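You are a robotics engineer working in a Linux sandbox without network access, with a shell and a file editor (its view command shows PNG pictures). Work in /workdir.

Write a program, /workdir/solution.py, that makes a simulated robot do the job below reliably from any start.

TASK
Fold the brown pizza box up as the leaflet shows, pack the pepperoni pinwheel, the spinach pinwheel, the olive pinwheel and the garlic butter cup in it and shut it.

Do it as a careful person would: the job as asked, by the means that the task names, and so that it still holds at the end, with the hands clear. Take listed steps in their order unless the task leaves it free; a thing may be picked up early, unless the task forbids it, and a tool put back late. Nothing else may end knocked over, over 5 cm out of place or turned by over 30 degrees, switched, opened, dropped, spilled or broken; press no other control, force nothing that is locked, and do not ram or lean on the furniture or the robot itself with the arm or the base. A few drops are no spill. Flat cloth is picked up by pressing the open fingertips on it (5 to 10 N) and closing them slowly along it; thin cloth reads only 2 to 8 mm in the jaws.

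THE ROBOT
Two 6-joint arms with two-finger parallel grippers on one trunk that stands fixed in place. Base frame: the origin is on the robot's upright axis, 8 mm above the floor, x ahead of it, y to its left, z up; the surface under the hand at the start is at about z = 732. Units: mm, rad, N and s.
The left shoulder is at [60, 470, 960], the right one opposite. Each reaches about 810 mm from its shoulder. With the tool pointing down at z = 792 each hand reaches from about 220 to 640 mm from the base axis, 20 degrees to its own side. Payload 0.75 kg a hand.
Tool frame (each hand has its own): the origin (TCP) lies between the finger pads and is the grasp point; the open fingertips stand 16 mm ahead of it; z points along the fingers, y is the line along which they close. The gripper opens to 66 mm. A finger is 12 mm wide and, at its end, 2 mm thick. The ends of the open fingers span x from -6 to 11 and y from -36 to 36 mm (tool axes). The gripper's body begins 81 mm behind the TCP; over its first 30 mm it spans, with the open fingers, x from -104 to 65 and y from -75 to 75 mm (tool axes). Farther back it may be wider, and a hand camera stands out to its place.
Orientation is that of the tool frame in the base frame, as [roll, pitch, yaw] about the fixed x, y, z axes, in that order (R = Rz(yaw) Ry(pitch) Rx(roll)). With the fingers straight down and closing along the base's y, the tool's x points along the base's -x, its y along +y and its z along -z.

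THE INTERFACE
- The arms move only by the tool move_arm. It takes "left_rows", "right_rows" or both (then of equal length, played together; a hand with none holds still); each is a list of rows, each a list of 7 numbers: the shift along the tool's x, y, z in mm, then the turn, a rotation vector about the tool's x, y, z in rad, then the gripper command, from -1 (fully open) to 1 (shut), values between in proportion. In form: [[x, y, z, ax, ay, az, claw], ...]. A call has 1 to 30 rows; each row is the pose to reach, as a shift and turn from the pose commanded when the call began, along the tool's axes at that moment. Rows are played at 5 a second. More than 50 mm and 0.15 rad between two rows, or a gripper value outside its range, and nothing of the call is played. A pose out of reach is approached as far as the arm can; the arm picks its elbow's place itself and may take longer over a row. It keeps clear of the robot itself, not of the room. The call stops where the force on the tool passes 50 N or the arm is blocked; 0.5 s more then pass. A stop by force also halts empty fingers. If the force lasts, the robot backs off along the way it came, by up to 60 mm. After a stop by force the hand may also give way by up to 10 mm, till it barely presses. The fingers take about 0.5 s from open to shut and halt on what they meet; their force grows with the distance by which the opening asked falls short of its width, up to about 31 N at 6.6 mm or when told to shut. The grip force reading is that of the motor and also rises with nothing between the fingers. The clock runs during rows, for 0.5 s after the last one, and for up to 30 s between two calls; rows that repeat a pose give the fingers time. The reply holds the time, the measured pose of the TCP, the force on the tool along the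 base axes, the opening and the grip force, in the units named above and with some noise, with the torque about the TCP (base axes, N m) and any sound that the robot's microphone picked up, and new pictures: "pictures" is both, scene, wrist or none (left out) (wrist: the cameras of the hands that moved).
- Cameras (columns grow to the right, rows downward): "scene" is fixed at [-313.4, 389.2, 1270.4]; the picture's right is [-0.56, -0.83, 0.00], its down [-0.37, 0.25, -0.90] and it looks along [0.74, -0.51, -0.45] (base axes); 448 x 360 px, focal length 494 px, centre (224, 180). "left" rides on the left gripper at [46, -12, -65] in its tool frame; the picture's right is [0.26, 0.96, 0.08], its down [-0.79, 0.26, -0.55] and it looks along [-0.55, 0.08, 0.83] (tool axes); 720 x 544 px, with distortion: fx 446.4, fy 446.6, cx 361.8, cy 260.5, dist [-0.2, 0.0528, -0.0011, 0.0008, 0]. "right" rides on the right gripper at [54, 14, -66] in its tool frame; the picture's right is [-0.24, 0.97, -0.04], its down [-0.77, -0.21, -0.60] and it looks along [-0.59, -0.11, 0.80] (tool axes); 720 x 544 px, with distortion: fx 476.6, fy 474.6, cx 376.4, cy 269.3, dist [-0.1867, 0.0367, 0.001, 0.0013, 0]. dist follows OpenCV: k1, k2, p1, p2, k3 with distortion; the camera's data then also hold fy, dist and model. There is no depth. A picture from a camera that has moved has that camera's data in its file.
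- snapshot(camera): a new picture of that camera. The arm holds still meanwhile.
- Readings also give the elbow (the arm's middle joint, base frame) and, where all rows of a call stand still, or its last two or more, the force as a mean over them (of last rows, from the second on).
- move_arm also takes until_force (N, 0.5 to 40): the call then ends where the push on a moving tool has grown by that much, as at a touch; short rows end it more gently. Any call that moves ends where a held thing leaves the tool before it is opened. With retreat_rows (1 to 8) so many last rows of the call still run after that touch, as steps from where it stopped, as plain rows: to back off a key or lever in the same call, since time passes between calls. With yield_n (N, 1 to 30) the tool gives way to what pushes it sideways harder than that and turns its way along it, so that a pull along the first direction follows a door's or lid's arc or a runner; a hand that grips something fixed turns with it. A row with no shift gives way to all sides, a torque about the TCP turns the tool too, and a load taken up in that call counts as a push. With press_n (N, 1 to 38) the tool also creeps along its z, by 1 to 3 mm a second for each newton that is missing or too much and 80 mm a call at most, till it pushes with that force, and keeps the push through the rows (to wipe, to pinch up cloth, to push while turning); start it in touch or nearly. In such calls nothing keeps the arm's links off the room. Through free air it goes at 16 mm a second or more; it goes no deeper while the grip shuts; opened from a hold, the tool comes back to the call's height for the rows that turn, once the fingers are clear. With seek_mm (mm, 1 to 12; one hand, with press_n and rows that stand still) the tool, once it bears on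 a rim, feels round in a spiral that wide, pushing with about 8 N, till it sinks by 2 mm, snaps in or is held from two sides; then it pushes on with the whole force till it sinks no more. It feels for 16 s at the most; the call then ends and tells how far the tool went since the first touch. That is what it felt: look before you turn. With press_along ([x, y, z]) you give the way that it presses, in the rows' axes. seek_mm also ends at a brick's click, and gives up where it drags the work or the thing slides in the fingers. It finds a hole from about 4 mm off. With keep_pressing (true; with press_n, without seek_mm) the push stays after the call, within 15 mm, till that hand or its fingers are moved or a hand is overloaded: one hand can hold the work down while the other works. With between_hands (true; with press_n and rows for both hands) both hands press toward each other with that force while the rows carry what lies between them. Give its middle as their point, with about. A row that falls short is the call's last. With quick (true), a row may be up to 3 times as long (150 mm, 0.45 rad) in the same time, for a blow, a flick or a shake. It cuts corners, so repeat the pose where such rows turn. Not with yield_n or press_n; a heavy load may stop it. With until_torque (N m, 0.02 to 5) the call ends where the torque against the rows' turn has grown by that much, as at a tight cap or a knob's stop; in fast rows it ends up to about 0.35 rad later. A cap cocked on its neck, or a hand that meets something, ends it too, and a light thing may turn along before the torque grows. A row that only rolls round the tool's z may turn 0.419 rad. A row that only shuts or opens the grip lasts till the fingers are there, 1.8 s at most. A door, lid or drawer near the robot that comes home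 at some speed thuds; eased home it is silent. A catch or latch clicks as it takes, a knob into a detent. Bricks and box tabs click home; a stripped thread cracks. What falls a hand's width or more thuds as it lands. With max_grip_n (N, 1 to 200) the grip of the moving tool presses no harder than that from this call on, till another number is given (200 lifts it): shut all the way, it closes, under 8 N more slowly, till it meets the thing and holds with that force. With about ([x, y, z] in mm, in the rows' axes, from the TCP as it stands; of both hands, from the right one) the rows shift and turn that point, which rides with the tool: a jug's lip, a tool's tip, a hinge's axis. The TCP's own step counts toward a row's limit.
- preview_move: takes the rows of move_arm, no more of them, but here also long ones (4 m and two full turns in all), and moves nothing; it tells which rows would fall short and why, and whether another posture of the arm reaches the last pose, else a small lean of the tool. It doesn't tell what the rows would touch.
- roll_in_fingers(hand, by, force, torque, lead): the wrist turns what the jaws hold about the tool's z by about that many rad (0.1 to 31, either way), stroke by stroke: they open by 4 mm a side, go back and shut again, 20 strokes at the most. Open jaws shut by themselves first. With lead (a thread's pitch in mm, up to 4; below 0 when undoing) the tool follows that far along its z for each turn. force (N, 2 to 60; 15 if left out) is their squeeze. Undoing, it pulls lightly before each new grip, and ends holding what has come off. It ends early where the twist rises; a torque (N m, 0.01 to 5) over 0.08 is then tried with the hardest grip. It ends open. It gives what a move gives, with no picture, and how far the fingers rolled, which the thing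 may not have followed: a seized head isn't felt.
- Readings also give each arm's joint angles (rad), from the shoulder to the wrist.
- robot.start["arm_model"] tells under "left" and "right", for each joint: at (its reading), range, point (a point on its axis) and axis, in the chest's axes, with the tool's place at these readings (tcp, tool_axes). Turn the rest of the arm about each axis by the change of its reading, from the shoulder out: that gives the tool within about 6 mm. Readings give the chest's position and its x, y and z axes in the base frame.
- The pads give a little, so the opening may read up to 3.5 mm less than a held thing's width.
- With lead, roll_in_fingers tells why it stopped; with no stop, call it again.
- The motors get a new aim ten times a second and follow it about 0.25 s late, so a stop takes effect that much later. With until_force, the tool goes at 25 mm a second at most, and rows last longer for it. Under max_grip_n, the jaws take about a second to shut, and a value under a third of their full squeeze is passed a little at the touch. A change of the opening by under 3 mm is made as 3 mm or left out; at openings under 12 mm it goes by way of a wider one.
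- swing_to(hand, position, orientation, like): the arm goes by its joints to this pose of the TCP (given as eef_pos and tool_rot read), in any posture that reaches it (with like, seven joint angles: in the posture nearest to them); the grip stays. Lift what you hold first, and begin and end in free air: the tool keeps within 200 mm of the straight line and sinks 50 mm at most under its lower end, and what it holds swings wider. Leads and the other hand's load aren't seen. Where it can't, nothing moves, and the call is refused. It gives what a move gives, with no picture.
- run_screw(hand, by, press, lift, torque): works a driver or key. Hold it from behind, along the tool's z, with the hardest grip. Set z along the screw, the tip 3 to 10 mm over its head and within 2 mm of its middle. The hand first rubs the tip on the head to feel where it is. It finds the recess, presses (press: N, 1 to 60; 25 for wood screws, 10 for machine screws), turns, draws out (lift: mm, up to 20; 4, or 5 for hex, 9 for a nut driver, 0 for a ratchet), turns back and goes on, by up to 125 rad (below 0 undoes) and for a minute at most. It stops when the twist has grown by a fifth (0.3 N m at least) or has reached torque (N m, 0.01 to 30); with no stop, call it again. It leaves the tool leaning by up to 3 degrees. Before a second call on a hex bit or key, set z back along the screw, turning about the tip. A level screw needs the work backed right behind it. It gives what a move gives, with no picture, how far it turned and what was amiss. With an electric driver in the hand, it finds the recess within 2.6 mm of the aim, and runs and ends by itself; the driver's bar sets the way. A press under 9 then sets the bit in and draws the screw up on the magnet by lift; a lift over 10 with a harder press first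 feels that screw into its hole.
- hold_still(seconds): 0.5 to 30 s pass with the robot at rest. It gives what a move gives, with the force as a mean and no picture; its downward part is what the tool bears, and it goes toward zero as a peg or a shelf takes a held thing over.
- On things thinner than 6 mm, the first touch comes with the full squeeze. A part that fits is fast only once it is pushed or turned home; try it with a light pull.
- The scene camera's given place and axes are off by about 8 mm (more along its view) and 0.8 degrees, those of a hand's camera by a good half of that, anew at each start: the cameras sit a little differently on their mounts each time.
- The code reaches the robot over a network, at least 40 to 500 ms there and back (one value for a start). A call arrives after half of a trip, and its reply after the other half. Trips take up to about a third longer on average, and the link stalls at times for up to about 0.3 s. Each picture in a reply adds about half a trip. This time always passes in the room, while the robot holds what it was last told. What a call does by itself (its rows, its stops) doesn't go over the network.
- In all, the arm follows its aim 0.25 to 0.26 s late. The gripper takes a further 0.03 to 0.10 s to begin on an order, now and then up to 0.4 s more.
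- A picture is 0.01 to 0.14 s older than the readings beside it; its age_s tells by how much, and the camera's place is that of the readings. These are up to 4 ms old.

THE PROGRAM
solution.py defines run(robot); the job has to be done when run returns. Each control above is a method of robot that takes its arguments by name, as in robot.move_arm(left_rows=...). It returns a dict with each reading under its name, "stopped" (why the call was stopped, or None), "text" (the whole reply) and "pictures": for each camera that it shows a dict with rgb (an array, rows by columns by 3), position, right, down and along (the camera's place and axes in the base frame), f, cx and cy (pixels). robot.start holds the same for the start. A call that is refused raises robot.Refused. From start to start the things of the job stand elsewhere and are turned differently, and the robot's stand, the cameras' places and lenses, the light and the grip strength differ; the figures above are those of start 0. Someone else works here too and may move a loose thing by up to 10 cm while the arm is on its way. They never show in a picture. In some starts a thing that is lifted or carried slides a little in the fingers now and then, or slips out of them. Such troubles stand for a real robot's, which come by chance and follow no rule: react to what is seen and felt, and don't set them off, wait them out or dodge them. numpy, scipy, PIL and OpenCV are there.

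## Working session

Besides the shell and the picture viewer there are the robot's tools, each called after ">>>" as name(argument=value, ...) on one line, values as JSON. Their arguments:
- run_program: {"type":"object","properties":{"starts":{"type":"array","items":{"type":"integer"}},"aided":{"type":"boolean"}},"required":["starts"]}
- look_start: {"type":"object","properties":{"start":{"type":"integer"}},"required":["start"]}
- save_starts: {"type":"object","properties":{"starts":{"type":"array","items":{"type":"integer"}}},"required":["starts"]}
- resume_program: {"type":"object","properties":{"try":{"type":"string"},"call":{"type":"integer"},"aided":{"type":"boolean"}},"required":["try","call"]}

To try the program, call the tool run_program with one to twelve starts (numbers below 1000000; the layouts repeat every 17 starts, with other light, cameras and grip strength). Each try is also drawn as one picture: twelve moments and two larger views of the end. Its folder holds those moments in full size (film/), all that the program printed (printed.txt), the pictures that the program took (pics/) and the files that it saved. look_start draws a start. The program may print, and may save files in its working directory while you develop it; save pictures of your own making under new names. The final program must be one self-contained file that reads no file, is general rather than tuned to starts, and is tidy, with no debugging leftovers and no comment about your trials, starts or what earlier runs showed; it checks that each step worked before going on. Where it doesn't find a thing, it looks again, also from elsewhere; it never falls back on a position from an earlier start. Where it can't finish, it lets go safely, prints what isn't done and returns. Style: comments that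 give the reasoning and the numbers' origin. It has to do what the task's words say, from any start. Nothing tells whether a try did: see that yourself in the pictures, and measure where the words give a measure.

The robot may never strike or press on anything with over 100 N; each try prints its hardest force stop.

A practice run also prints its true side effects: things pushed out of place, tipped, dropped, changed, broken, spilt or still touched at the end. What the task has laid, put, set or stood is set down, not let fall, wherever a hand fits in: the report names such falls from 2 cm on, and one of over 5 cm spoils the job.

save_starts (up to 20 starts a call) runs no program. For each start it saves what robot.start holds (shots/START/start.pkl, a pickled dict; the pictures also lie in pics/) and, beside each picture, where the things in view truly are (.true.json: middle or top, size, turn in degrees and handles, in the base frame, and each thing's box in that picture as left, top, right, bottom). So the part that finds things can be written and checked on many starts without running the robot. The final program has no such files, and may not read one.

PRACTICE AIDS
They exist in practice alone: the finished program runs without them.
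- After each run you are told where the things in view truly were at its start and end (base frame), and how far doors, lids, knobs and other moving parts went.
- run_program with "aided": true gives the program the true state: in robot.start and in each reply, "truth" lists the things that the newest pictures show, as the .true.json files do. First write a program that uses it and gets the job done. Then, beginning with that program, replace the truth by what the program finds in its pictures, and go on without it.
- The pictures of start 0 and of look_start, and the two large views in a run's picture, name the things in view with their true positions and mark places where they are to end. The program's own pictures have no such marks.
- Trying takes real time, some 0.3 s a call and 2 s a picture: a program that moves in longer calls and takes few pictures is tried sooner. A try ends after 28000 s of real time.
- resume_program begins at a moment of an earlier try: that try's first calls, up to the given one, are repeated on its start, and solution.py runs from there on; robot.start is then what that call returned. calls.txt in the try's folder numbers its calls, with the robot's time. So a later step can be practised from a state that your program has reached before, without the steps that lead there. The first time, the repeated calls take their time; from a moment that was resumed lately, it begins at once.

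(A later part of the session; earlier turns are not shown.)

```bash
cd /workdir && cat src/75_fold.py
```

```text
# --------------------------------------------------------------------------- folding

SET = 0.6  # a crease held for 8 s keeps this share of its angle; under about 13 degrees it keeps none
LIFTED = 9  # from this angle on, a fingertip fits under a panel's edge
# Where the box is slid to for each fold (x, y, yaw): the middle of the room that is left between the
# arms' reach, the robot's own bench and the leaflet at the back of the table.
PLACES = {"far side": (365, 105, 3), "near side": (420, 20, -11), "front ears": (400, 58, -3),
          "back ears": (391, -52, 1), "front": (400, -10, 0), "far wing": (368, 135, -3),
          "near wing": (386, 170, 9), "flap": (388, 175, 0), "lid": (388, 70, -1)}


class Folder(Station):
    """Slides, holds and folds the box."""

    outward = 0
    leeway = 1
    slippery = False

    def holding(self, arm, x, y, lean=32):
        """The pose with both fingertips on the card, which keep it from turning, and the hand leaning to its own side."""
        behind = Y * arm.side
        return self.box.pose @ tip_at((x, y, HALF_CARD + 5 * sin(lean)), leaning(behind, lean, -behind))

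    def pressing(self, arm, pose, force, opening=OPEN):
        return self.over(arm, pose, opening).line(shift(12 * Z) @ pose).line(pose, 30).stay(2, push=-force * Z)

    def hold(self, arm, x, y, lean=32, force=18):
        """Presses the box on the table, after a look at where it now is."""
        view = self.cameras[self.other(arm)].look()
        self.play(self.away(self.other(arm)))
        self.play(self.over(arm, self.holding(arm, x, y, lean)))
        self.look([arm], views=[view])
        self.play(self.pressing(arm, self.holding(arm, x, y, lean), force))

    @property
    def overhang(self):
        """How far the folded flap leans out over the end of the lid."""
        return (FLAP - FLAP_EDGE) * max(0, cos(self.box.angles["flap"])) * (self.box.angles["flap"] > 45)

    def foothold(self, arm):
        """The pose in which a hand takes its half of the box along.

        It presses on the card, not too near the robot, or else stands against its end of the box.
        """
        is_up = self.box.angles["front" if arm is self.left else "flap"] > 30
        if not self.slippery:
            y, lean = (-260, 20) if arm is self.right else (0 if is_up else 150, 32)
            return self.holding(arm, np.clip(340 - apply(self.box.pose, (0, y, 0))[0], 0, 48), y, lean)
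        if arm is self.left:
            y, z, lean = (FRONT + HALF_CARD, 9, 7) if is_up else (INNER_EDGE, -1, 7)
        else:
            y, z, lean = (FLAP - HALF_CARD, -1, 14) if is_up else (FLAP_EDGE, -1, 7)
        return self.box.pose @ tip_at((15, y, z), leaning(arm.side * Y, lean, -X), arm.side * OPEN / 2)

    def slide(self, arms, move, spin):
        path = [shift(move * part) @ hinge(self.box.pose[:3, 3], Z, spin * part)
                for part in np.linspace(0, 1, int((norm(move) + 5 * abs(spin)) / 8) + 2)]
        poses = {arm: self.foothold(arm) for arm in arms}
        outward = {arm: self.slippery * arm.side * self.box.pose[:3, 1] for arm in arms}
        gap, ways = 10 + self.overhang, []
        for arm, pose in poses.items():
            down = 5 * (apply(pose, TIP + arm.side * OPEN / 2 * Y)[2] < self.table + 5) if self.slippery else 8
            ways.append(self.pressing(arm, shift(gap * outward[arm]) @ pose, down))
        self.play(*ways)
        self.play(*(Way(arm).line(pose, 15)
                    .stay(3, push=arm.push - 5 * outward[arm] + 3 * unit((path[-1] @ pose - pose)[:3, 3]))
                    .through([step @ pose for step in path]).stay(2).by(gap * outward[arm], 30, push=arm.push / 3)
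                    for arm, pose in poses.items()))
        self.box.pose = path[-1] @ self.box.pose
        self.play(*(self.away(arm) for arm in arms))

    def move_box(self, place):
        """Slides the box to a place with both hands, in goes of up to 140 mm with a look after each."""
        x, y, yaw = PLACES[place] + self.outward * X * (place in ("near side", "near wing", "flap"))
        finals = 0
        for _ in range(14):
            begin = self.box.pose[:3, 3]
            move, spin = vec(x, y, begin[2]) - begin, yaw - np.degrees(rotvec(self.box.pose[:3, :3])[2])
            if np.all(np.abs([*move[:2], spin]) < self.leeway * vec(8, 11, 3)):
                return
            part = min(1, 140 / (norm(move) + 1))
            arms, move, spin = self.arms, move * part, spin * part
            if not all(self.left.reaches(shift(up * Z - 20 * Y) @ self.foothold(self.left)) for up in (0, 100)):
                arms, move, spin = [self.right], 70 * Y, 0
            # The hand that is more in the other's way goes first.
            for arm in sorted(arms, key=lambda arm: norm((arm.pose() - self.foothold(self.other(arm)))[:3, 3])):
                self.play(self.over(arm, self.foothold(arm), height=100))
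            self.look(arms)
            if norm(self.box.pose[:3, 3] - begin) < 10:
                self.slide(arms, move, spin)
                self.look_from_above()
                finals += part == 1
                if norm(begin + move - self.box.pose[:3, 3]) > 15 + 0.4 * norm(move) or finals == 4:
                    self.slippery = not self.slippery
        raise Failed("the box does not slide to where both hands reach it")

    def crease(self, name, along):
        """A frame on a crease: x points out along the unfolded panel, z to where it folds."""
        panel = PANELS[name]
        out = np.cross(Z, panel.axis)
        axes = np.column_stack([out, np.cross(Z, out), Z])
        return self.box.panel(panel.parent) @ frame(axes, panel.point + np.abs(panel.axis) * along)

    def scoop(self, name, along, camera_side, lean=12):
        """A function that gives the pose with the outer fingertip at (out, up) from a crease."""
        crease = self.crease(name, along)
        axes = leaning(crease[:3, 0], lean, self.box.pose[:3, :3] @ camera_side)
        side = OPEN / 2 * np.sign(axes[:, 1] @ crease[:3, 0])
        return lambda out, up: tip_at(apply(crease, (out, 0, up)), axes, side)

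    def prise_up(self, arm, name, length, along, camera_side, to, forces):
        """Lifts the edge of a panel that lies flat on the table, `length` from its crease; tells if that worked."""
        for force in forces:
            self.play(self.over(arm, self.scoop(name, along, camera_side)(length, 0)))
            self.look([arm])
            if self.walk_under(arm, self.crease(name, along), length, camera_side, to, force):
                return True
        return False

    def walk_under(self, arm, crease, length, camera_side, to, force):
        axes, outward, aside = crease[:3, :3], crease[:3, 0], self.box.pose[:3, :3] @ camera_side
        holder = self.other(arm)

        def at(angle, lean, tilt, yaw, off=0 * X):
            slopes = np.tan(np.radians((lean, tilt, yaw)))
            tool = pointing(slopes[1] * aside - slopes[0] * outward - Z, aside - slopes[2] * outward)
            edge = apply(crease, turn(-Y, angle) @ (length, 0, -HALF_CARD) + off)
            return tip_at(edge - 5 * tool[:, 0], tool, OPEN / 2 * np.sign(tool[:, 1] @ outward))

        def brace(newtons):
            return Way(holder).stay(3).stay(5, push=holder.push * Z + newtons * outward)

        corner, stepped, under = (10, 0, 14), (10, 15, 14), (16, 15, -5)
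        beside = at(0, *corner, (7 + self.overhang, 0, 14))
        way = self.over(arm, beside).line(beside)
        self.play(way.line(at(0, *corner, 7 * X), 30).stay(2, push=-8 * Z))
        way = Way(arm).line(at(0, *corner), 15).stay(5, push=axes @ (-force, 0, -8))
        way.line(at(0, *corner, Z), 1, push=-force * outward)
        self.play(way.line(at(0, *corner, 3.7 * Z), 5, push=axes @ (-force, 0, 1)), brace(force - 3))
        self.play(Way(arm).line(at(0, *stepped, 4 * Z), 15).stay(2).line(at(0, *under, 4.5 * Z), 15))
        if arm.lag @ outward > 9 and self.box.angles["flap"] < 45:  # it cannot slip over a folded flap
            self.play(Way(arm).by(20 * Z, 30, push=0 * Z), brace(0))
            return False
        way = Way(arm).stay(2, push=axes @ (-8, 0, 1))
        for angle in np.linspace(np.degrees(7 / length), to, 8):
            way.line(at(angle, *under), 6 + angle / 3, push=axes @ turn(-Y, angle) @ (-8, 0, 3))
        self.play(way, brace(4))
        return True

    def touching(self, name, angle, pose, hull):
        """Moves a pose along a panel's normal till a finger just touches its outer face."""
        panel = self.box.folded({name: angle}).panel(name)
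        local = apply(inverse(panel) @ pose, hull)
        depth = local[PANELS[name].outside_by(local) < 0, 2].max(initial=local[:4, 2].max())
        pose = shift(-(depth + HALF_CARD) * panel[:3, 2]) @ pose
        return pose @ shift(-max(0, self.table + 3 - apply(pose, hull)[:, 2].min()) * Z)

    def bend(self, arm, name, at, radius, to, force, most, opening=OPEN, dwell=8):
        """Pushes a panel round its crease, keeps it there till the crease has set, and lets it back."""
        axes, begin = self.crease(name, 0)[:3, :3], self.box.angles[name]
        hull = finger_hull(np.sign(at(radius, 0)[:3, 1] @ axes @ (1, 0, -1)), opening, 1)

        def pose(angle):
            return self.touching(name, angle, at(radius * cos(angle), radius * sin(angle)), hull)

        def off(angle):
            return shift(12 * unit(axes @ turn(-Y, angle) @ -Z * LEVEL)) @ pose(angle)

        way = self.over(arm, off(begin), opening, 70).line(off(begin)).stay(1)
        for angle in np.linspace(begin, to, int(abs(to - begin) / 8) + 2):
            way.line(pose(angle), 50, push=axes @ turn(-Y, angle) @ (-2 * force * max(0, 1 - angle / 60), 0, force))
        self.play(way, max_grip_n=FULL_GRIP)
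        normal, until = axes @ turn(-Y, to) @ Z, self.rig.reply["clock"] + dwell
        while self.rig.reply["clock"] < until:
            force = np.clip(force + 0.8 * arm.lag @ normal, 0, most)
            self.play(Way(arm).stay(2, push=force * normal))
        way, rest = Way(arm), max(begin, SET * to)
        for angle in np.linspace(to, rest - 8, 5)[1:]:
            way.line(pose(angle), 60, push=0 * Z)
        self.play(way.line(off(rest - 8)).line(self.lifted(way.end, 75)))
        self.box.angles[name] = rest

    def raise_panel(self, arm, name, length, alongs, camera_side, to, most, goal):
        bends = 0
        for force in (13.5, 15, 16.5, 18, 18, 18, 18, 18, 18):
            short = goal - self.box.angles[name]
            if short < 2 + bends:
                return
            outward, views = self.crease(name, 0)[:3, 0], []
            if self.box.angles[name] < LIFTED:
                self.box.angles[name] = 0
                self.prise_up(arm, name, length, alongs[0], camera_side, 50, [force])
                self.rig.wait(3)
                self.play(Way(arm).by(26 * outward, 30, push=0 * Z))
            else:
                to, bends = min(to + (bends > 0) * min(short / SET, 8), 164), bends + 1
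                self.bend(arm, name, self.scoop(name, alongs[1], camera_side), length - 11, to, 4, most, dwell=13)
                views.append(self.cameras[arm].look())
                self.play(Way(arm).by(30 * Z - 45 * outward + 25 * arm.side * Y).stay(1))
                self.box.angles.update(dict.fromkeys(hanging_on([name])[1:], -7))
            self.look([arm], {name: (0, 120)}, views=views)
        raise Failed(f"the {name} does not stand up")

    def raise_side(self, name):
        self.move_box(name)
        self.hold(self.right, -25 if name == "far side" else 15, -12)
        self.raise_panel(self.left, name, SIDE_EDGE - SIDE, (45, 82), -Y, 147, 24, 83)

    def fold_ear(self, arm, name, to, least):
        behind, opening = self.box.pose[:3, 1] * arm.side, 32

        def at(out, up):
            crease = self.crease(name, np.sign(PANELS[name].corners[0, 0]) * (SIDE + 14))
            outside = unit(crease[:3, :3] @ (up, 0, -out))
            axes = leaning((outside + 0.5 * behind) * LEVEL, 14, -behind - 0.06 * X * (name == "near back ear"))
            return tip_at(apply(crease, (out, 0, up)), axes, -opening / 2 * np.sign(axes[:, 1] @ crease[:3, 2]))

        for more in (0, 3, 6):
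            if self.box.angles[name] > least - more / 2:
                return
            self.bend(arm, name, at, 45, to + more, 1, 2, opening)
            self.box.angles[PANELS[name].parent] = 78  # the side gives way a little
            self.look([arm], {name: (-36, 120)})
        if self.box.angles[name] < least - 4:
            raise Failed(f"the {name} does not stay folded")

    def fold_ears(self, end):
        arm, to, least = (self.left, 140, 75) if end == "front" else (self.right, 159, 89)
        self.move_box(end + " ears")
        self.hold(self.other(arm), 0, -30 if end == "front" else 33, force=12)
        for name in (f"far {end} ear", f"near {end} ear"):
            self.fold_ear(arm, name, to, least)

    def raise_front(self):
        arm, angle = self.left, self.box.angles["front"]
        if angle < LIFTED:
            self.box.angles["front"] = 0
            self.move_box("front")
        self.hold(self.right, 0, -19)
        if angle < LIFTED and not self.prise_up(arm, "front", INNER_EDGE - FRONT, 0, -X, 20, (11.5, 13, 14.5, 16)):
            raise Failed("the finger keeps slipping off the front wall")
        at, inward = self.scoop("front", 0, -X, 38), -self.box.pose[:3, 1]
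        way = Way(arm) if angle < LIFTED else self.over(arm, at(125, 8)).line(at(125, 8)).line(at(95, 8), 40)
        way.line(at(98 * cos(32), 98 * sin(32)), 30, push=inward).stay(2).line(at(32, 24), 40).stay(2)
        self.play(way.line(at(18, 36), 40, push=3 * inward).line(at(HALF_CARD, 40), 40, push=5 * inward))
        self.rig.wait(8)
        self.play(Way(arm).line(at(60, 60), 70, push=0 * Z).line(at(140, 80)))
        self.look([arm], {"front": (0, 90)})
        if self.box.angles["front"] < 35:
            raise Failed("the front wall does not stay up")

    def right_sides(self):
        for name in ("far side", "near side"):
            at = self.scoop(name, 74, -Y, -10)
            self.play(self.over(self.left, at(20, 60), height=105))
            self.bend(self.left, name, at, 38, 94, 2, 3, dwell=1)

    def astride(self, out, up, opening, lean):
        """The left hand astride the front wall, with its inner fingertip at (out, up) from the wall's foot."""
        crease = self.crease("front", 30)
        axes = leaning(crease[:3, 0], lean, -self.box.pose[:3, 0])
        return tip_at(apply(crease, (out, 0, up)), axes, -opening / 2 * np.sign(axes[:, 1] @ crease[:3, 0]))

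    def roll_over(self):
        arm, outward = self.left, self.box.pose[:3, 1]
        if not self.right.push.any():
            self.hold(self.right, 0, -19)
        self.right_sides()
        if self.box.angles["top"] + self.box.angles["inner"] < 60:
            path = [(86 * cos(angle), 86 * sin(angle), 46, 15) for angle in (35, 50, 60, 70, 80, 90)]
        else:
            path = [(out - 52, up + 41, OPEN, 38) for out, up in ((90, 24), (32, 24), (18, 36), (4, 44))]
        way = self.over(arm, self.astride(100, *path[0][1:]), path[0][2], 115).line(self.astride(100, *path[0][1:]))
        for point in path:
            way.line(self.astride(*point), 50)
        self.play(way, max_grip_n=FULL_GRIP)
        self.box.angles.update(front=58, top=50, inner=20)  # where it would spring back to
        for angle, radius in ((60, 32), (40, 26), (20, 22), (0, 22), (-20, 28), (-40, 36)):
            out = -7 - radius * cos(angle) - HALF_CARD * sin(-angle)
            up = 51 + (radius + 3 * (angle > 0)) * sin(angle) + HALF_CARD * cos(angle)
            lean = np.interp(angle, (-50, 0), (0, 15))
            opening = (6 - out) / cos(lean) if angle < 0 else 44
            push = np.interp(angle, (0, 60), (7, 3)) * (-sin(angle) * outward - cos(angle) * Z)
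            self.play(Way(arm).line(self.astride(out, up, opening, lean), 15, opening, push).stay(15 if angle == 0 else 1))
        self.play(Way(self.right).stay(2, push=0 * Z).by(65 * Z - 20 * Y).by(-50 * Y))
        self.play(Way(arm).line(self.astride(-27, 3, 30, -7), 20, 30, -5 * Z).stay(10))
        self.play(Way(arm).stay(1, push=0 * Z).line(self.astride(-3.5, 6, 0, -5), 15, 0).stay(2))
        self.box.angles.update(front=89, top=76, inner=102)

    def lock_tabs(self):
        self.box = self.box.slid(0, apply(inverse(self.box.pose) @ self.left.pose(), TIP)[1] - (FRONT - 3), 0)
        spot = self.box.pose @ tip_at((-70, FRONT - 5, 54), leaning(-X - 0.22 * Y, 29, -Y))
        outward = self.box.pose[:3, 1]
        self.play(self.over(self.right, shift(-130 * outward) @ spot, 0, 85))
        for _ in range(3):
            self.play(Way(self.right).line(shift(30 * Z) @ spot).stay(1).line(shift(12 * Z) @ spot, 40)
                      .line(spot, 20).stay(4, push=-12 * Z))
            if self.right.lag[2] < 8:
                break
            spot = shift(5 * np.sign(self.right.lag @ outward) * outward) @ spot  # it slipped off the wall
            self.play(Way(self.right).stay(2, push=0 * Z).by(30 * Z))
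        for force in (18, 25, 31, 31):
            self.play(Way(self.right).stay(6, push=-force * Z).stay(20), Way(self.left).stay(1), max_grip_n=9)
            self.play(Way(self.left).stay(1, opening=14).stay(8), max_grip_n=FULL_GRIP)
            if self.rig.clicked:
                break
            self.play(Way(self.left).stay(1, opening=0).stay(3))
        self.play(Way(self.left).line(self.astride(-22, 18, 36, 0), 30, 36), Way(self.right).stay(4, push=-24 * Z))
        self.rig.wait(4)
        self.play(Way(self.right).stay(4, push=0 * Z).by(30 * Z).stay(1).by(-130 * Y))
        self.play(Way(self.left).line(self.astride(-36, 18, OPEN, 8), 30, OPEN))
        if not self.rig.clicked:
            self.play(self.pressing(self.right, self.holding(self.right, 0, -19), 12))
        self.play(Way(self.left).by(90 * Z, 50))
        self.play(self.away(self.left))
        if not self.rig.clicked:
            raise Failed("the tabs do not click into their slots")

    def finish_front(self):
        if not self.rig.clicked:
            self.roll_over()
            self.lock_tabs()
        self.box.angles.update({name: LOCKED for name in PANELS
                                if name.endswith(("side", "front ear", "front", "top", "inner"))})

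    def raise_back(self, dwell):
        """Lifts the lid by its far end till the back wall stands, and lets it back to where it rests."""
        arm, flat = self.right, self.box.angles["flap"] < 45
        length = BACK - FLAP_EDGE if flat else BACK - FLAP + HALF_CARD
        self.lay_lid()
        if not self.prise_up(arm, "back", length, 0, -X, np.degrees((16 if flat else 28) / length), (9, 10.5, 12, 13.5)):
            raise Failed("the finger keeps slipping off the lid")
        at = self.scoop("back", 0, -X, 38)
        way = Way(arm)
        for angle, radius in ((13, length - 6), (24, length - 12), (34, 208)):
            way.line(at(radius * cos(angle), radius * sin(angle)), 35, push=0 * Z).stay(1)
        for angle in range(42, 99, 8):
            way.line(at(208 * cos(angle), 208 * sin(angle)), 70)
        self.play(way.line(at(-45, 200), 50))
        self.rig.wait(dwell)
        way = Way(arm)
        for angle, radius in ((85, 208), (70, 208), (55, 208), (40, 212), (36, 300)):
            way.line(at(radius * cos(angle), radius * sin(angle)))
        self.play(way)
        self.box.angles.update(back=36, lid=2)
        self.look_from_above({"back": (0, 60), "lid": (0, 60)})
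        if self.box.angles["back"] < 15:
            raise Failed("the back wall does not come up")

    def lay_lid(self):
        """Presses a raised lid back on the table with the inner finger, till its crease has given in."""
        if not self.left.push.any():
            self.hold(self.left, 0, 0)
        if self.box.angles["back"] + self.box.angles["lid"] > LIFTED:
            poses, radius = [], 225 if self.box.angles["flap"] < 45 else 205
            for angle in np.linspace(55, 0, 8):
                lean = angle / 4 - 4
                at = self.scoop("back", 0, -X, lean)
                poses.append(at(radius * cos(angle) + OPEN * cos(lean), radius * sin(angle) - OPEN * sin(lean) + 2))
            way = self.away(self.right, shift(50 * Z) @ poses[0])
            for pose in poses:
                way.line(pose, 70)
            self.play(way.stay(2, push=-4 * Z))
            self.rig.wait(15)
            self.play(Way(self.right).stay(2, push=0 * Z).by(80 * Z))
        self.box.angles.update(back=0, lid=0)

    def crease_back(self):
        if self.box.angles["back"] < 15:
            self.move_box("far wing")
            self.raise_back(1)
        self.lay_lid()

    def fold_wing(self, name):
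        self.move_box(name)
        self.hold(self.left, -25 if name == "far wing" else 15, -192, lean=26)
        self.raise_panel(self.right, name, WING_EDGE - WING, (-262, -298), Y, 152, 14, 88)

    def fold_flap(self):
        self.move_box("flap")
        self.hold(self.left, 10, -184, lean=28)
        self.raise_panel(self.right, "flap", FLAP - FLAP_EDGE, (0, -50), -X, 122, 8, 69)

    def open_lid(self):
        if self.box.angles["back"] + self.box.angles["lid"] < LIFTED:
            self.move_box("lid")
        self.raise_back(8)
        self.play(self.away(self.left))

    def shut(self):
        arm, forward = self.right, self.box.pose[:3, 1]
        back, lid, flap = (self.box.angles[name] for name in ("back", "lid", "flap"))

        def guide(y, up):
            return self.box.pose @ tip_at((0, FRONT + y, up), leaning(Y, 42, -Y)) @ shift(-5 * X)

        def on_flap(angle):
            panel = Box(shift(-FRONT * Y)).folded({"back": 90, "lid": 70, "flap": angle}).panel("flap")
            return guide(*apply(panel, (0, FLAP - 27, -HALF_CARD))[1:])

        def at(back, lid, along=56):
            point = apply(self.box.folded({"back": back, "lid": lid}).panel("lid"), (0, LID - along, -HALF_CARD))
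            axes = leaning(-forward, np.interp(back + lid, (95, 130, 161, 180), (50, 38, 36, 20)), -self.box.pose[:3, 0])
            return tip_at(point, axes, OPEN / 2)

        self.play(self.over(self.left, guide(8, 42)).line(guide(8, 42), 40).line(guide(3, 42), 30))
        behind = shift(10 * Z - 25 * forward) @ at(back - 6, lid, 215)
        self.play(self.away(arm, shift(50 * Z - 20 * forward) @ behind).line(behind).stay(2), max_grip_n=FULL_GRIP)
        way, nearest = Way(arm).line(at(back - 6, lid, 190)), np.interp(lid, (15, 40), (56, 10))
        for part in np.linspace(0, 1, 8):
            angles = back + (90 - back) * part, lid + 16 * part
            way.line(at(*angles, np.interp(sum(angles), (45, 70, 82, 102), (165, 150, 130, nearest))), 40)
        for angle in np.linspace(lid + 16, 71, 4)[1:]:
            way.line(at(90, angle), 30, push=-1.5 * Z)
        self.box.angles.update(back=90, lid=70)
        self.play(way.stay(2))
        way = Way(self.left).line(guide(28, 50)).line(guide(28, 110)).stay(1)
        for angle in np.linspace(flap - 25, 108, 5):
            way.line(on_flap(angle), 25, push=-3 * forward * (angle > flap))
        self.play(way, Way(arm).stay(len(way.steps) - 4).stay(3, push=3 * forward - 1.5 * Z))
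        self.play(Way(arm).line(at(90, 82, 58), 6, push=3 * forward - 3 * Z),
                  Way(self.left).line(guide(-15, 63), 7).stay(4))
        self.play(Way(self.left).line(guide(14, 65), 40, push=0 * Z).stay(1).line(guide(10, 42)).line(guide(3, 42), 30),
                  Way(arm).stay(2, push=-3 * Z))
        self.box.angles.update({name: LOCKED for name in PANELS if not name.endswith(("floor", "tab"))})
        self.play(Way(arm).line(at(90, 90, 60), 12).stay(5, push=3 * forward - 12 * Z))
        self.rig.wait(15)
        self.play(Way(arm).stay(3, push=0 * Z).by(30 * Z - 10 * forward, 10))
        self.play(*(self.away(arm) for arm in self.arms))
        self.rig.wait(20)
        self.look_from_above({"back": (45, 91), "lid": (30, 96)})
        if min(self.box.angles["back"], self.box.angles["lid"]) < 84:
            raise Failed("the lid does not stay shut")
```

```bash
cd /workdir && cat src/10_geom.py src/20_arm.py
```

```text
import itertools
import re
from contextlib import suppress

import cv2
import numpy as np
from scipy.optimize import least_squares
from scipy.spatial.transform import Rotation

HANDS = ("left", "right")
X, Y, Z = np.eye(3)
LEVEL = X + Y  # as a factor, it drops the height


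class Failed(Exception):
    """A step could not be finished; the text says which."""


# --------------------------------------------------------------------------- geometry

def vec(*values):
    return np.array(values, float)


def unit(v):
    return v / (np.linalg.norm(v, axis=-1, keepdims=True) + 1e-12)


def dot(a, b):
    return (a * b).sum(-1)


def norm(v):
    return np.linalg.norm(v, axis=-1)


def sin(degrees):
    return np.sin(np.radians(degrees))


def cos(degrees):
    return np.cos(np.radians(degrees))


def rot(rotvec):
    return cv2.Rodrigues(np.asarray(rotvec, float))[0]


def turn(axis, degrees):
    return rot(np.asarray(axis, float) * np.radians(degrees))


def rotvec(matrix):
    return Rotation.from_matrix(matrix).as_rotvec()


def frame(axes=np.eye(3), origin=(0, 0, 0)):
    """A rigid pose as a 4 x 4 matrix."""
    pose = np.eye(4)
    pose[:3, :3], pose[:3, 3] = axes, origin
    return pose


def shift(by):
    return frame(origin=by)


def inverse(pose):
    return frame(pose[:3, :3].T, -pose[:3, :3].T @ pose[:3, 3])


def apply(pose, points):
    return np.asarray(points, float) @ pose[:3, :3].T + pose[:3, 3]


def nudge(change):
    """A small pose change from three shifts in mm and three turns in mrad."""
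    return frame(rot(change[3:6] / 1000), change[:3])


def hinge(point, axis, degrees):
    """The turn about a line."""
    axes = turn(axis, degrees)
    return frame(axes, point - axes @ point)


def pointing(along, camera_side):
    """Tool axes with the fingers along one direction and the camera toward another."""
    z = unit(np.asarray(along, float))
    y = unit(np.cross(z, camera_side))
    return np.column_stack([np.cross(y, z), y, z])


# --------------------------------------------------------------------------- arms

OPEN = 66.0
WRIST_TO_TOOL = 200
TIP = vec(3, 0, 16.2)  # middle of the shut fingertips in the tool frame
# Points on the hand's rail, on its camera and on the housing opposite (tool frame).
HAND = np.array([point for block in (((-33, 33), (-75, 75), (-110, -81)), ((40, 65), (-26, 26), (-85, -58)),
                                     ((-104, -55), (-24, 24), (-135, -93)))
                 for point in itertools.product(*(np.linspace(*span, 3) for span in block))])
BENCH_X, BENCH_Z = 175, 850  # the robot keeps its hands out of what is both nearer and lower than this


def clear_of_bench(pose):
    """Whether the robot will take a true pose, with a margin for the joints' offsets."""
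    points = apply(pose, HAND)
    return not np.any((points[:, 0] < BENCH_X + 11) & (points[:, 2] < BENCH_Z + 8))


def kept_off_bench(command):
    """A command, shifted ahead if the robot would balk at it; a push can put it centimetres from the hand."""
    points = apply(command, HAND)
    low = np.clip((BENCH_Z + 16 - points[:, 2]) / 10, 0, 1)
    return shift(np.max(low * (BENCH_X + 5 - points[:, 0]), initial=0) * X) @ command


def tip_at(point, axes, side=0.0):
    """The tool pose that puts a fingertip, `side` mm along the tool's y, on a point."""
    return frame(axes, np.asarray(point, float) - axes @ (TIP + side * Y))


class Arm:
    """Kinematics of one arm, with the errors of its joints.

    Joint angles are always as the motors read them. `read_pose` is the pose that the robot
    would report for them, `pose` the true one, which differs by the joints' zero offsets.
    """

    JOINTS = [0, 1, 3, 4, 5, 6]  # the third of the seven readings is a dummy
    # A joint stops short of its command by sag * load + direction * (drag + load_drag * |load|),
    # in rad, with the load of gravity in N m. Fitted to free moves; the rest is about 1 mm.
    SAG = vec(0, 3.2, 1.6, 12, 2.5, 0) / 1000
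    DRAG = vec(2.8, 9, 5.3, 1.9, 4, 2) / 1000
    LOAD_DRAG = vec(0, 1.4, 0.5, 2.2, 0, 0) / 1000
    STIFFNESS = vec(150, 195, 300, 50, 120, 30)  # N m / rad, from pressing on the table

    def __init__(self, name, start):
        model, chest = start["arm_model"][name], np.array(start["chest position"])
        self.name, self.side = name, 1 if name == "left" else -1
        self.zero = np.array(model["at"])[self.JOINTS]
        self.range = np.array(model["range"])[self.JOINTS] + [0.01, -0.01]
        self.limits = self.range + [0.07, -0.07]  # for planning, with room for offsets and leads
        self.limits[1, 1] = self.range[1, 1]  # this one bounds the reach on the table
        self.limits[2, 0] = 0.3  # the elbow is straight at 0.2 rad
        self.points = np.array(model["point"])[self.JOINTS] + chest
        self.axes = unit(np.array(model["axis"])[self.JOINTS])
        self.tool = frame(rot(rotvec(np.array(model["tool_axes"]).T)), model["tcp"] + chest)
        self.offsets = np.zeros(6)
        self.read(start)
        self.command = self.read_pose(self.q)  # the pose that the robot was last told
        self.aim = self.q.copy()  # where the joints are meant to be
        self.heading = np.zeros(6)  # which way each joint went last, -1 to 1
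        self.push = np.zeros(3)  # the force that the tool is meant to exert
        self.opening = OPEN

    def read(self, reply):
        read = frame(Rotation.from_euler("xyz", reply[self.name + "_tool_rot"]).as_matrix(),
                     reply[self.name + "_eef_pos"])
        # The pose is reported more finely than the angles, so these are refined from it.
        angles = np.array(reply[self.name + "_joint angles"])[self.JOINTS]
        self.q = self._solve(read, angles, limited=False)[0]
        self.gap = reply[self.name + "_finger_gap"]

    def _chain(self, q):
        """The tool's pose, and each joint's point and axis."""
        axes, origin, points, directions = np.eye(3), np.zeros(3), [], []
        for point, axis, angle in zip(self.points, self.axes, q - self.zero):
            points.append(axes @ point + origin)
            directions.append(axes @ axis)
            axes = axes @ rot(axis * angle)
            origin = points[-1] - axes @ point
        return frame(axes, origin) @ self.tool, np.array(points), np.array(directions)

    def read_pose(self, q):
        return self._chain(q)[0]

    def pose(self, q=None):
        return self.read_pose((self.q if q is None else q) + self.offsets)

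    @property
    def lag(self):
        """From where the fingertips are to where they are meant to be."""
        return apply(self.pose(self.aim), TIP) - apply(self.pose(), TIP)

    def _solve(self, target, q, limited=True):
        lever = WRIST_TO_TOOL  # weighs turns against shifts
        for _ in range(40):
            pose, points, axes = self._chain(q)
            error = np.r_[target[:3, 3] - pose[:3, 3], lever * rotvec(target[:3, :3] @ pose[:3, :3].T)]
            if np.linalg.norm(error) < 0.05:
                break
            jacobian = np.vstack([np.cross(axes, pose[:3, 3] - points).T, lever * axes.T])
            step = np.linalg.solve(jacobian.T @ jacobian + 30 * np.eye(6), jacobian.T @ error)
            q = q + step / max(1, np.abs(step).max() / 0.4)
            if limited:
                q = np.clip(q, *self.limits.T + self.offsets)
        return q, np.linalg.norm(error)

    def solve(self, target, near=None):
        """Joint angles for a true pose, and by how many mm they miss it."""
        if near is not None:
            q, miss = self._solve(target, near + self.offsets)
            return q - self.offsets, miss
        for roll in (0, 2, -2):
            q, miss = self.solve(target, vec(0.7, 0.4, 1.2, 0, 1.2, roll))
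            if miss < 0.1:
                break
        return q, miss

    def reaches(self, pose):
        return self.solve(pose)[1] < 0.1

    def lead(self, q, heading, push):
        """How far the command has to lie beyond q to get there and exert this force."""
        pose, points, axes = self._chain(q)
        # Upper arm, forearm and hand: the last joint that bears each, its kg and its middle.
        links = ((1, 0.8, 0.4 * points[1] + 0.6 * points[2]), (2, 0.75, 0.4 * points[2] + 0.6 * points[4]),
                 (5, 0.95, apply(pose, (15, 0, -125))))
        load = sum(9.81e-3 * mass * np.cross(axes, middle - points)[:, 2] * (np.arange(6) <= last)
                   for last, mass, middle in links)
        torque = np.cross(axes, apply(pose, TIP) - points) @ push / 1000
        return self.SAG * load + heading * (self.DRAG + self.LOAD_DRAG * np.abs(load)) + torque / self.STIFFNESS


class Way:
    """A way for one arm from where it is meant to be, as steps of joint angles, opening and force."""

    def __init__(self, arm):
        self.arm = arm
        self.steps = [np.r_[arm.aim, arm.opening, arm.push]]

    def _add(self, angles, opening, push):
        before = self.steps[-1][6:]
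        after = np.r_[before[0] if opening is None else opening, before[1:] if push is None else push]
        self.steps += list(np.hstack([angles, np.linspace(before, after, len(angles) + 1)[1:]]))
        return self

    def _reach(self, pose, near):
        q, miss = self.arm.solve(pose, near)
        if miss > 3:
            raise Failed(f"the {self.arm.name} hand cannot reach {pose[:3, 3].round()}")
        return q

    def line(self, pose, speed=100, opening=None, push=None):
        """Straight to a true pose at so many mm/s; a turn counts by what it moves at 120 mm."""
        q = self.steps[-1][:6]
        begin = self.arm.pose(q)
        move, spin = pose[:3, 3] - begin[:3, 3], rotvec(begin[:3, :3].T @ pose[:3, :3])
        count = int(max(np.linalg.norm(move), 120 * np.linalg.norm(spin)) * ROWS_PER_S / speed) + 1
        angles = []
        for part in np.arange(1, count + 1) / count:
            q = self._reach(frame(begin[:3, :3] @ rot(spin * part), begin[:3, 3] + move * part), q)
            angles.append(q)
        return self._add(angles, opening, push)

    def through(self, poses, push=None):
        """One row for each true pose, so that two hands can keep in step."""
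        angles = [self.steps[-1][:6]]
        for pose in poses:
            angles.append(self._reach(pose, angles[-1]))
        return self._add(angles[1:], None, push)

    def swing(self, pose, opening=None):
        """By the joints to a true pose; for free air, where the wrist may have to unwind."""
        begin, end = self.steps[-1][:6], self._reach(pose, None)
        count = int(np.abs(end - begin).max() / 0.1) + 1
        return self._add(np.linspace(begin, end, count + 1)[1:], opening, np.zeros(3))

    def stay(self, rows=2, opening=None, push=None):
        return self._add([self.steps[-1][:6]] * rows, opening, push)

    def by(self, move, speed=100, opening=None, push=None):
        return self.line(shift(move) @ self.end, speed, opening, push)

    @property
    def end(self):
        return self.arm.pose(self.steps[-1][:6])


ROWS_PER_S, ROWS_PER_CALL = 5, 30


class Rig:
    """Plays ways on the robot and keeps the arms' readings."""

    def __init__(self, robot):
        self.robot = robot
        self.arms = {name: Arm(name, robot.start) for name in HANDS}
        self.reply = robot.start
        self.clicked = False  # nothing clicks in this job but the tabs

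    def _call(self, control, **arguments):
        """Makes one call. Where the robot stopped since it thinks a held thing gone, this gives that row."""
        try:
            self.reply = control(**arguments)
        except self.robot.Refused as refusal:
            raise Failed(f"a move was refused: {refusal}") from None
        self.clicked |= "click" in self.reply["text"]
        for arm in self.arms.values():
            arm.read(self.reply)
        stop = self.reply["stopped"] or ""
        if "left the tool" in stop:
            return int((re.findall(r"row (\d+)", stop) or [1])[0])
        if stop or "out of reach" in self.reply["text"]:
            raise Failed(stop or "a pose was out of reach")
        return None

    def _set_commands(self):
        """Rows count from a command that is never reported and that any stop changes, for both arms.

        A short absolute move makes it known again.
        """
        for _ in range(3):
            if not any([self._call(self.robot.swing_to, hand=arm.name, position=arm.command[:3, 3].tolist(),
                                   orientation=Rotation.from_matrix(arm.command[:3, :3]).as_euler("xyz").tolist(),
                                   like=np.insert(arm.q, 2, 0).tolist()) for arm in self.arms.values()]):
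                return
        raise Failed("the arms keep stopping")

    def anchor(self):
        """Begins afresh from where the arms are, without any push."""
        for arm in self.arms.values():
            arm.command = shift(3 * Z) @ arm.read_pose(arm.q)
        self._set_commands()
        for arm in self.arms.values():
            arm.aim, arm.push = arm.q.copy(), np.zeros(3)

    @staticmethod
    def _commands(way, length):
        """The commands, as joint angles and opening, that make the arm follow a way."""
        arm, steps = way.arm, way.steps + way.steps[-1:] * (length - len(way.steps))
        commands = [np.r_[arm._solve(arm.command, arm.aim, limited=False)[0], arm.opening]]
        for before, step in zip(steps, steps[1:]):
            arm.heading = np.clip(arm.heading + (step - before)[:6] / 0.002, -1, 1)
            angles = step[:6] + arm.lead(step[:6], arm.heading, step[7:])
            commands.append(np.r_[np.clip(angles, *arm.range.T), step[6]])
        arm.aim, arm.opening, arm.push = steps[-1][:6], steps[-1][6], steps[-1][7:]
        return np.array(commands)

    def play(self, *ways, is_lost=lambda: False, **options):
        """Plays one way, or one for each arm together."""
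        length = max(len(way.steps) for way in ways)
        commands = {way.arm: self._commands(way, length) for way in ways}
        rows = {arm: [] for arm in commands}
        for index in range(1, length):
            jumps = [inverse(arm.read_pose(c[index - 1, :6])) @ arm.read_pose(c[index, :6])
                     for arm, c in commands.items()]
            # A row may be 50 mm and 0.15 rad long.
            parts = 1 + int(max(max(np.linalg.norm(jump[:3, 3]) / 40, np.linalg.norm(rotvec(jump[:3, :3])) / 0.14)
                                for jump in jumps))
            for arm, c in commands.items():
                rows[arm] += [(kept_off_bench(arm.read_pose(row[:6])), np.clip(row[6], 0, OPEN))
                              for row in np.linspace(c[index - 1], c[index], parts + 1)[1:]]
        while rows[ways[0].arm]:
            call = {}
            for arm in rows:
                back = inverse(arm.command)
                call[arm.name + "_rows"] = [
                    np.r_[(back @ pose)[:3, 3], rotvec((back @ pose)[:3, :3]), 1 - 2 * opening / OPEN].tolist()
                    for pose, opening in rows[arm][:ROWS_PER_CALL]]
            stopped_at = self._call(self.robot.move_arm, **call, **options)
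            for arm in rows:
                played, rows[arm] = rows[arm][:stopped_at or ROWS_PER_CALL], rows[arm][stopped_at or ROWS_PER_CALL:]
                arm.command = played[-1][0]
            if stopped_at and is_lost():
                self.anchor()
                return
            if stopped_at:
                self._set_commands()

    def wait(self, seconds):
        if self._call(self.robot.hold_still, seconds=seconds):
            self._set_commands()
```

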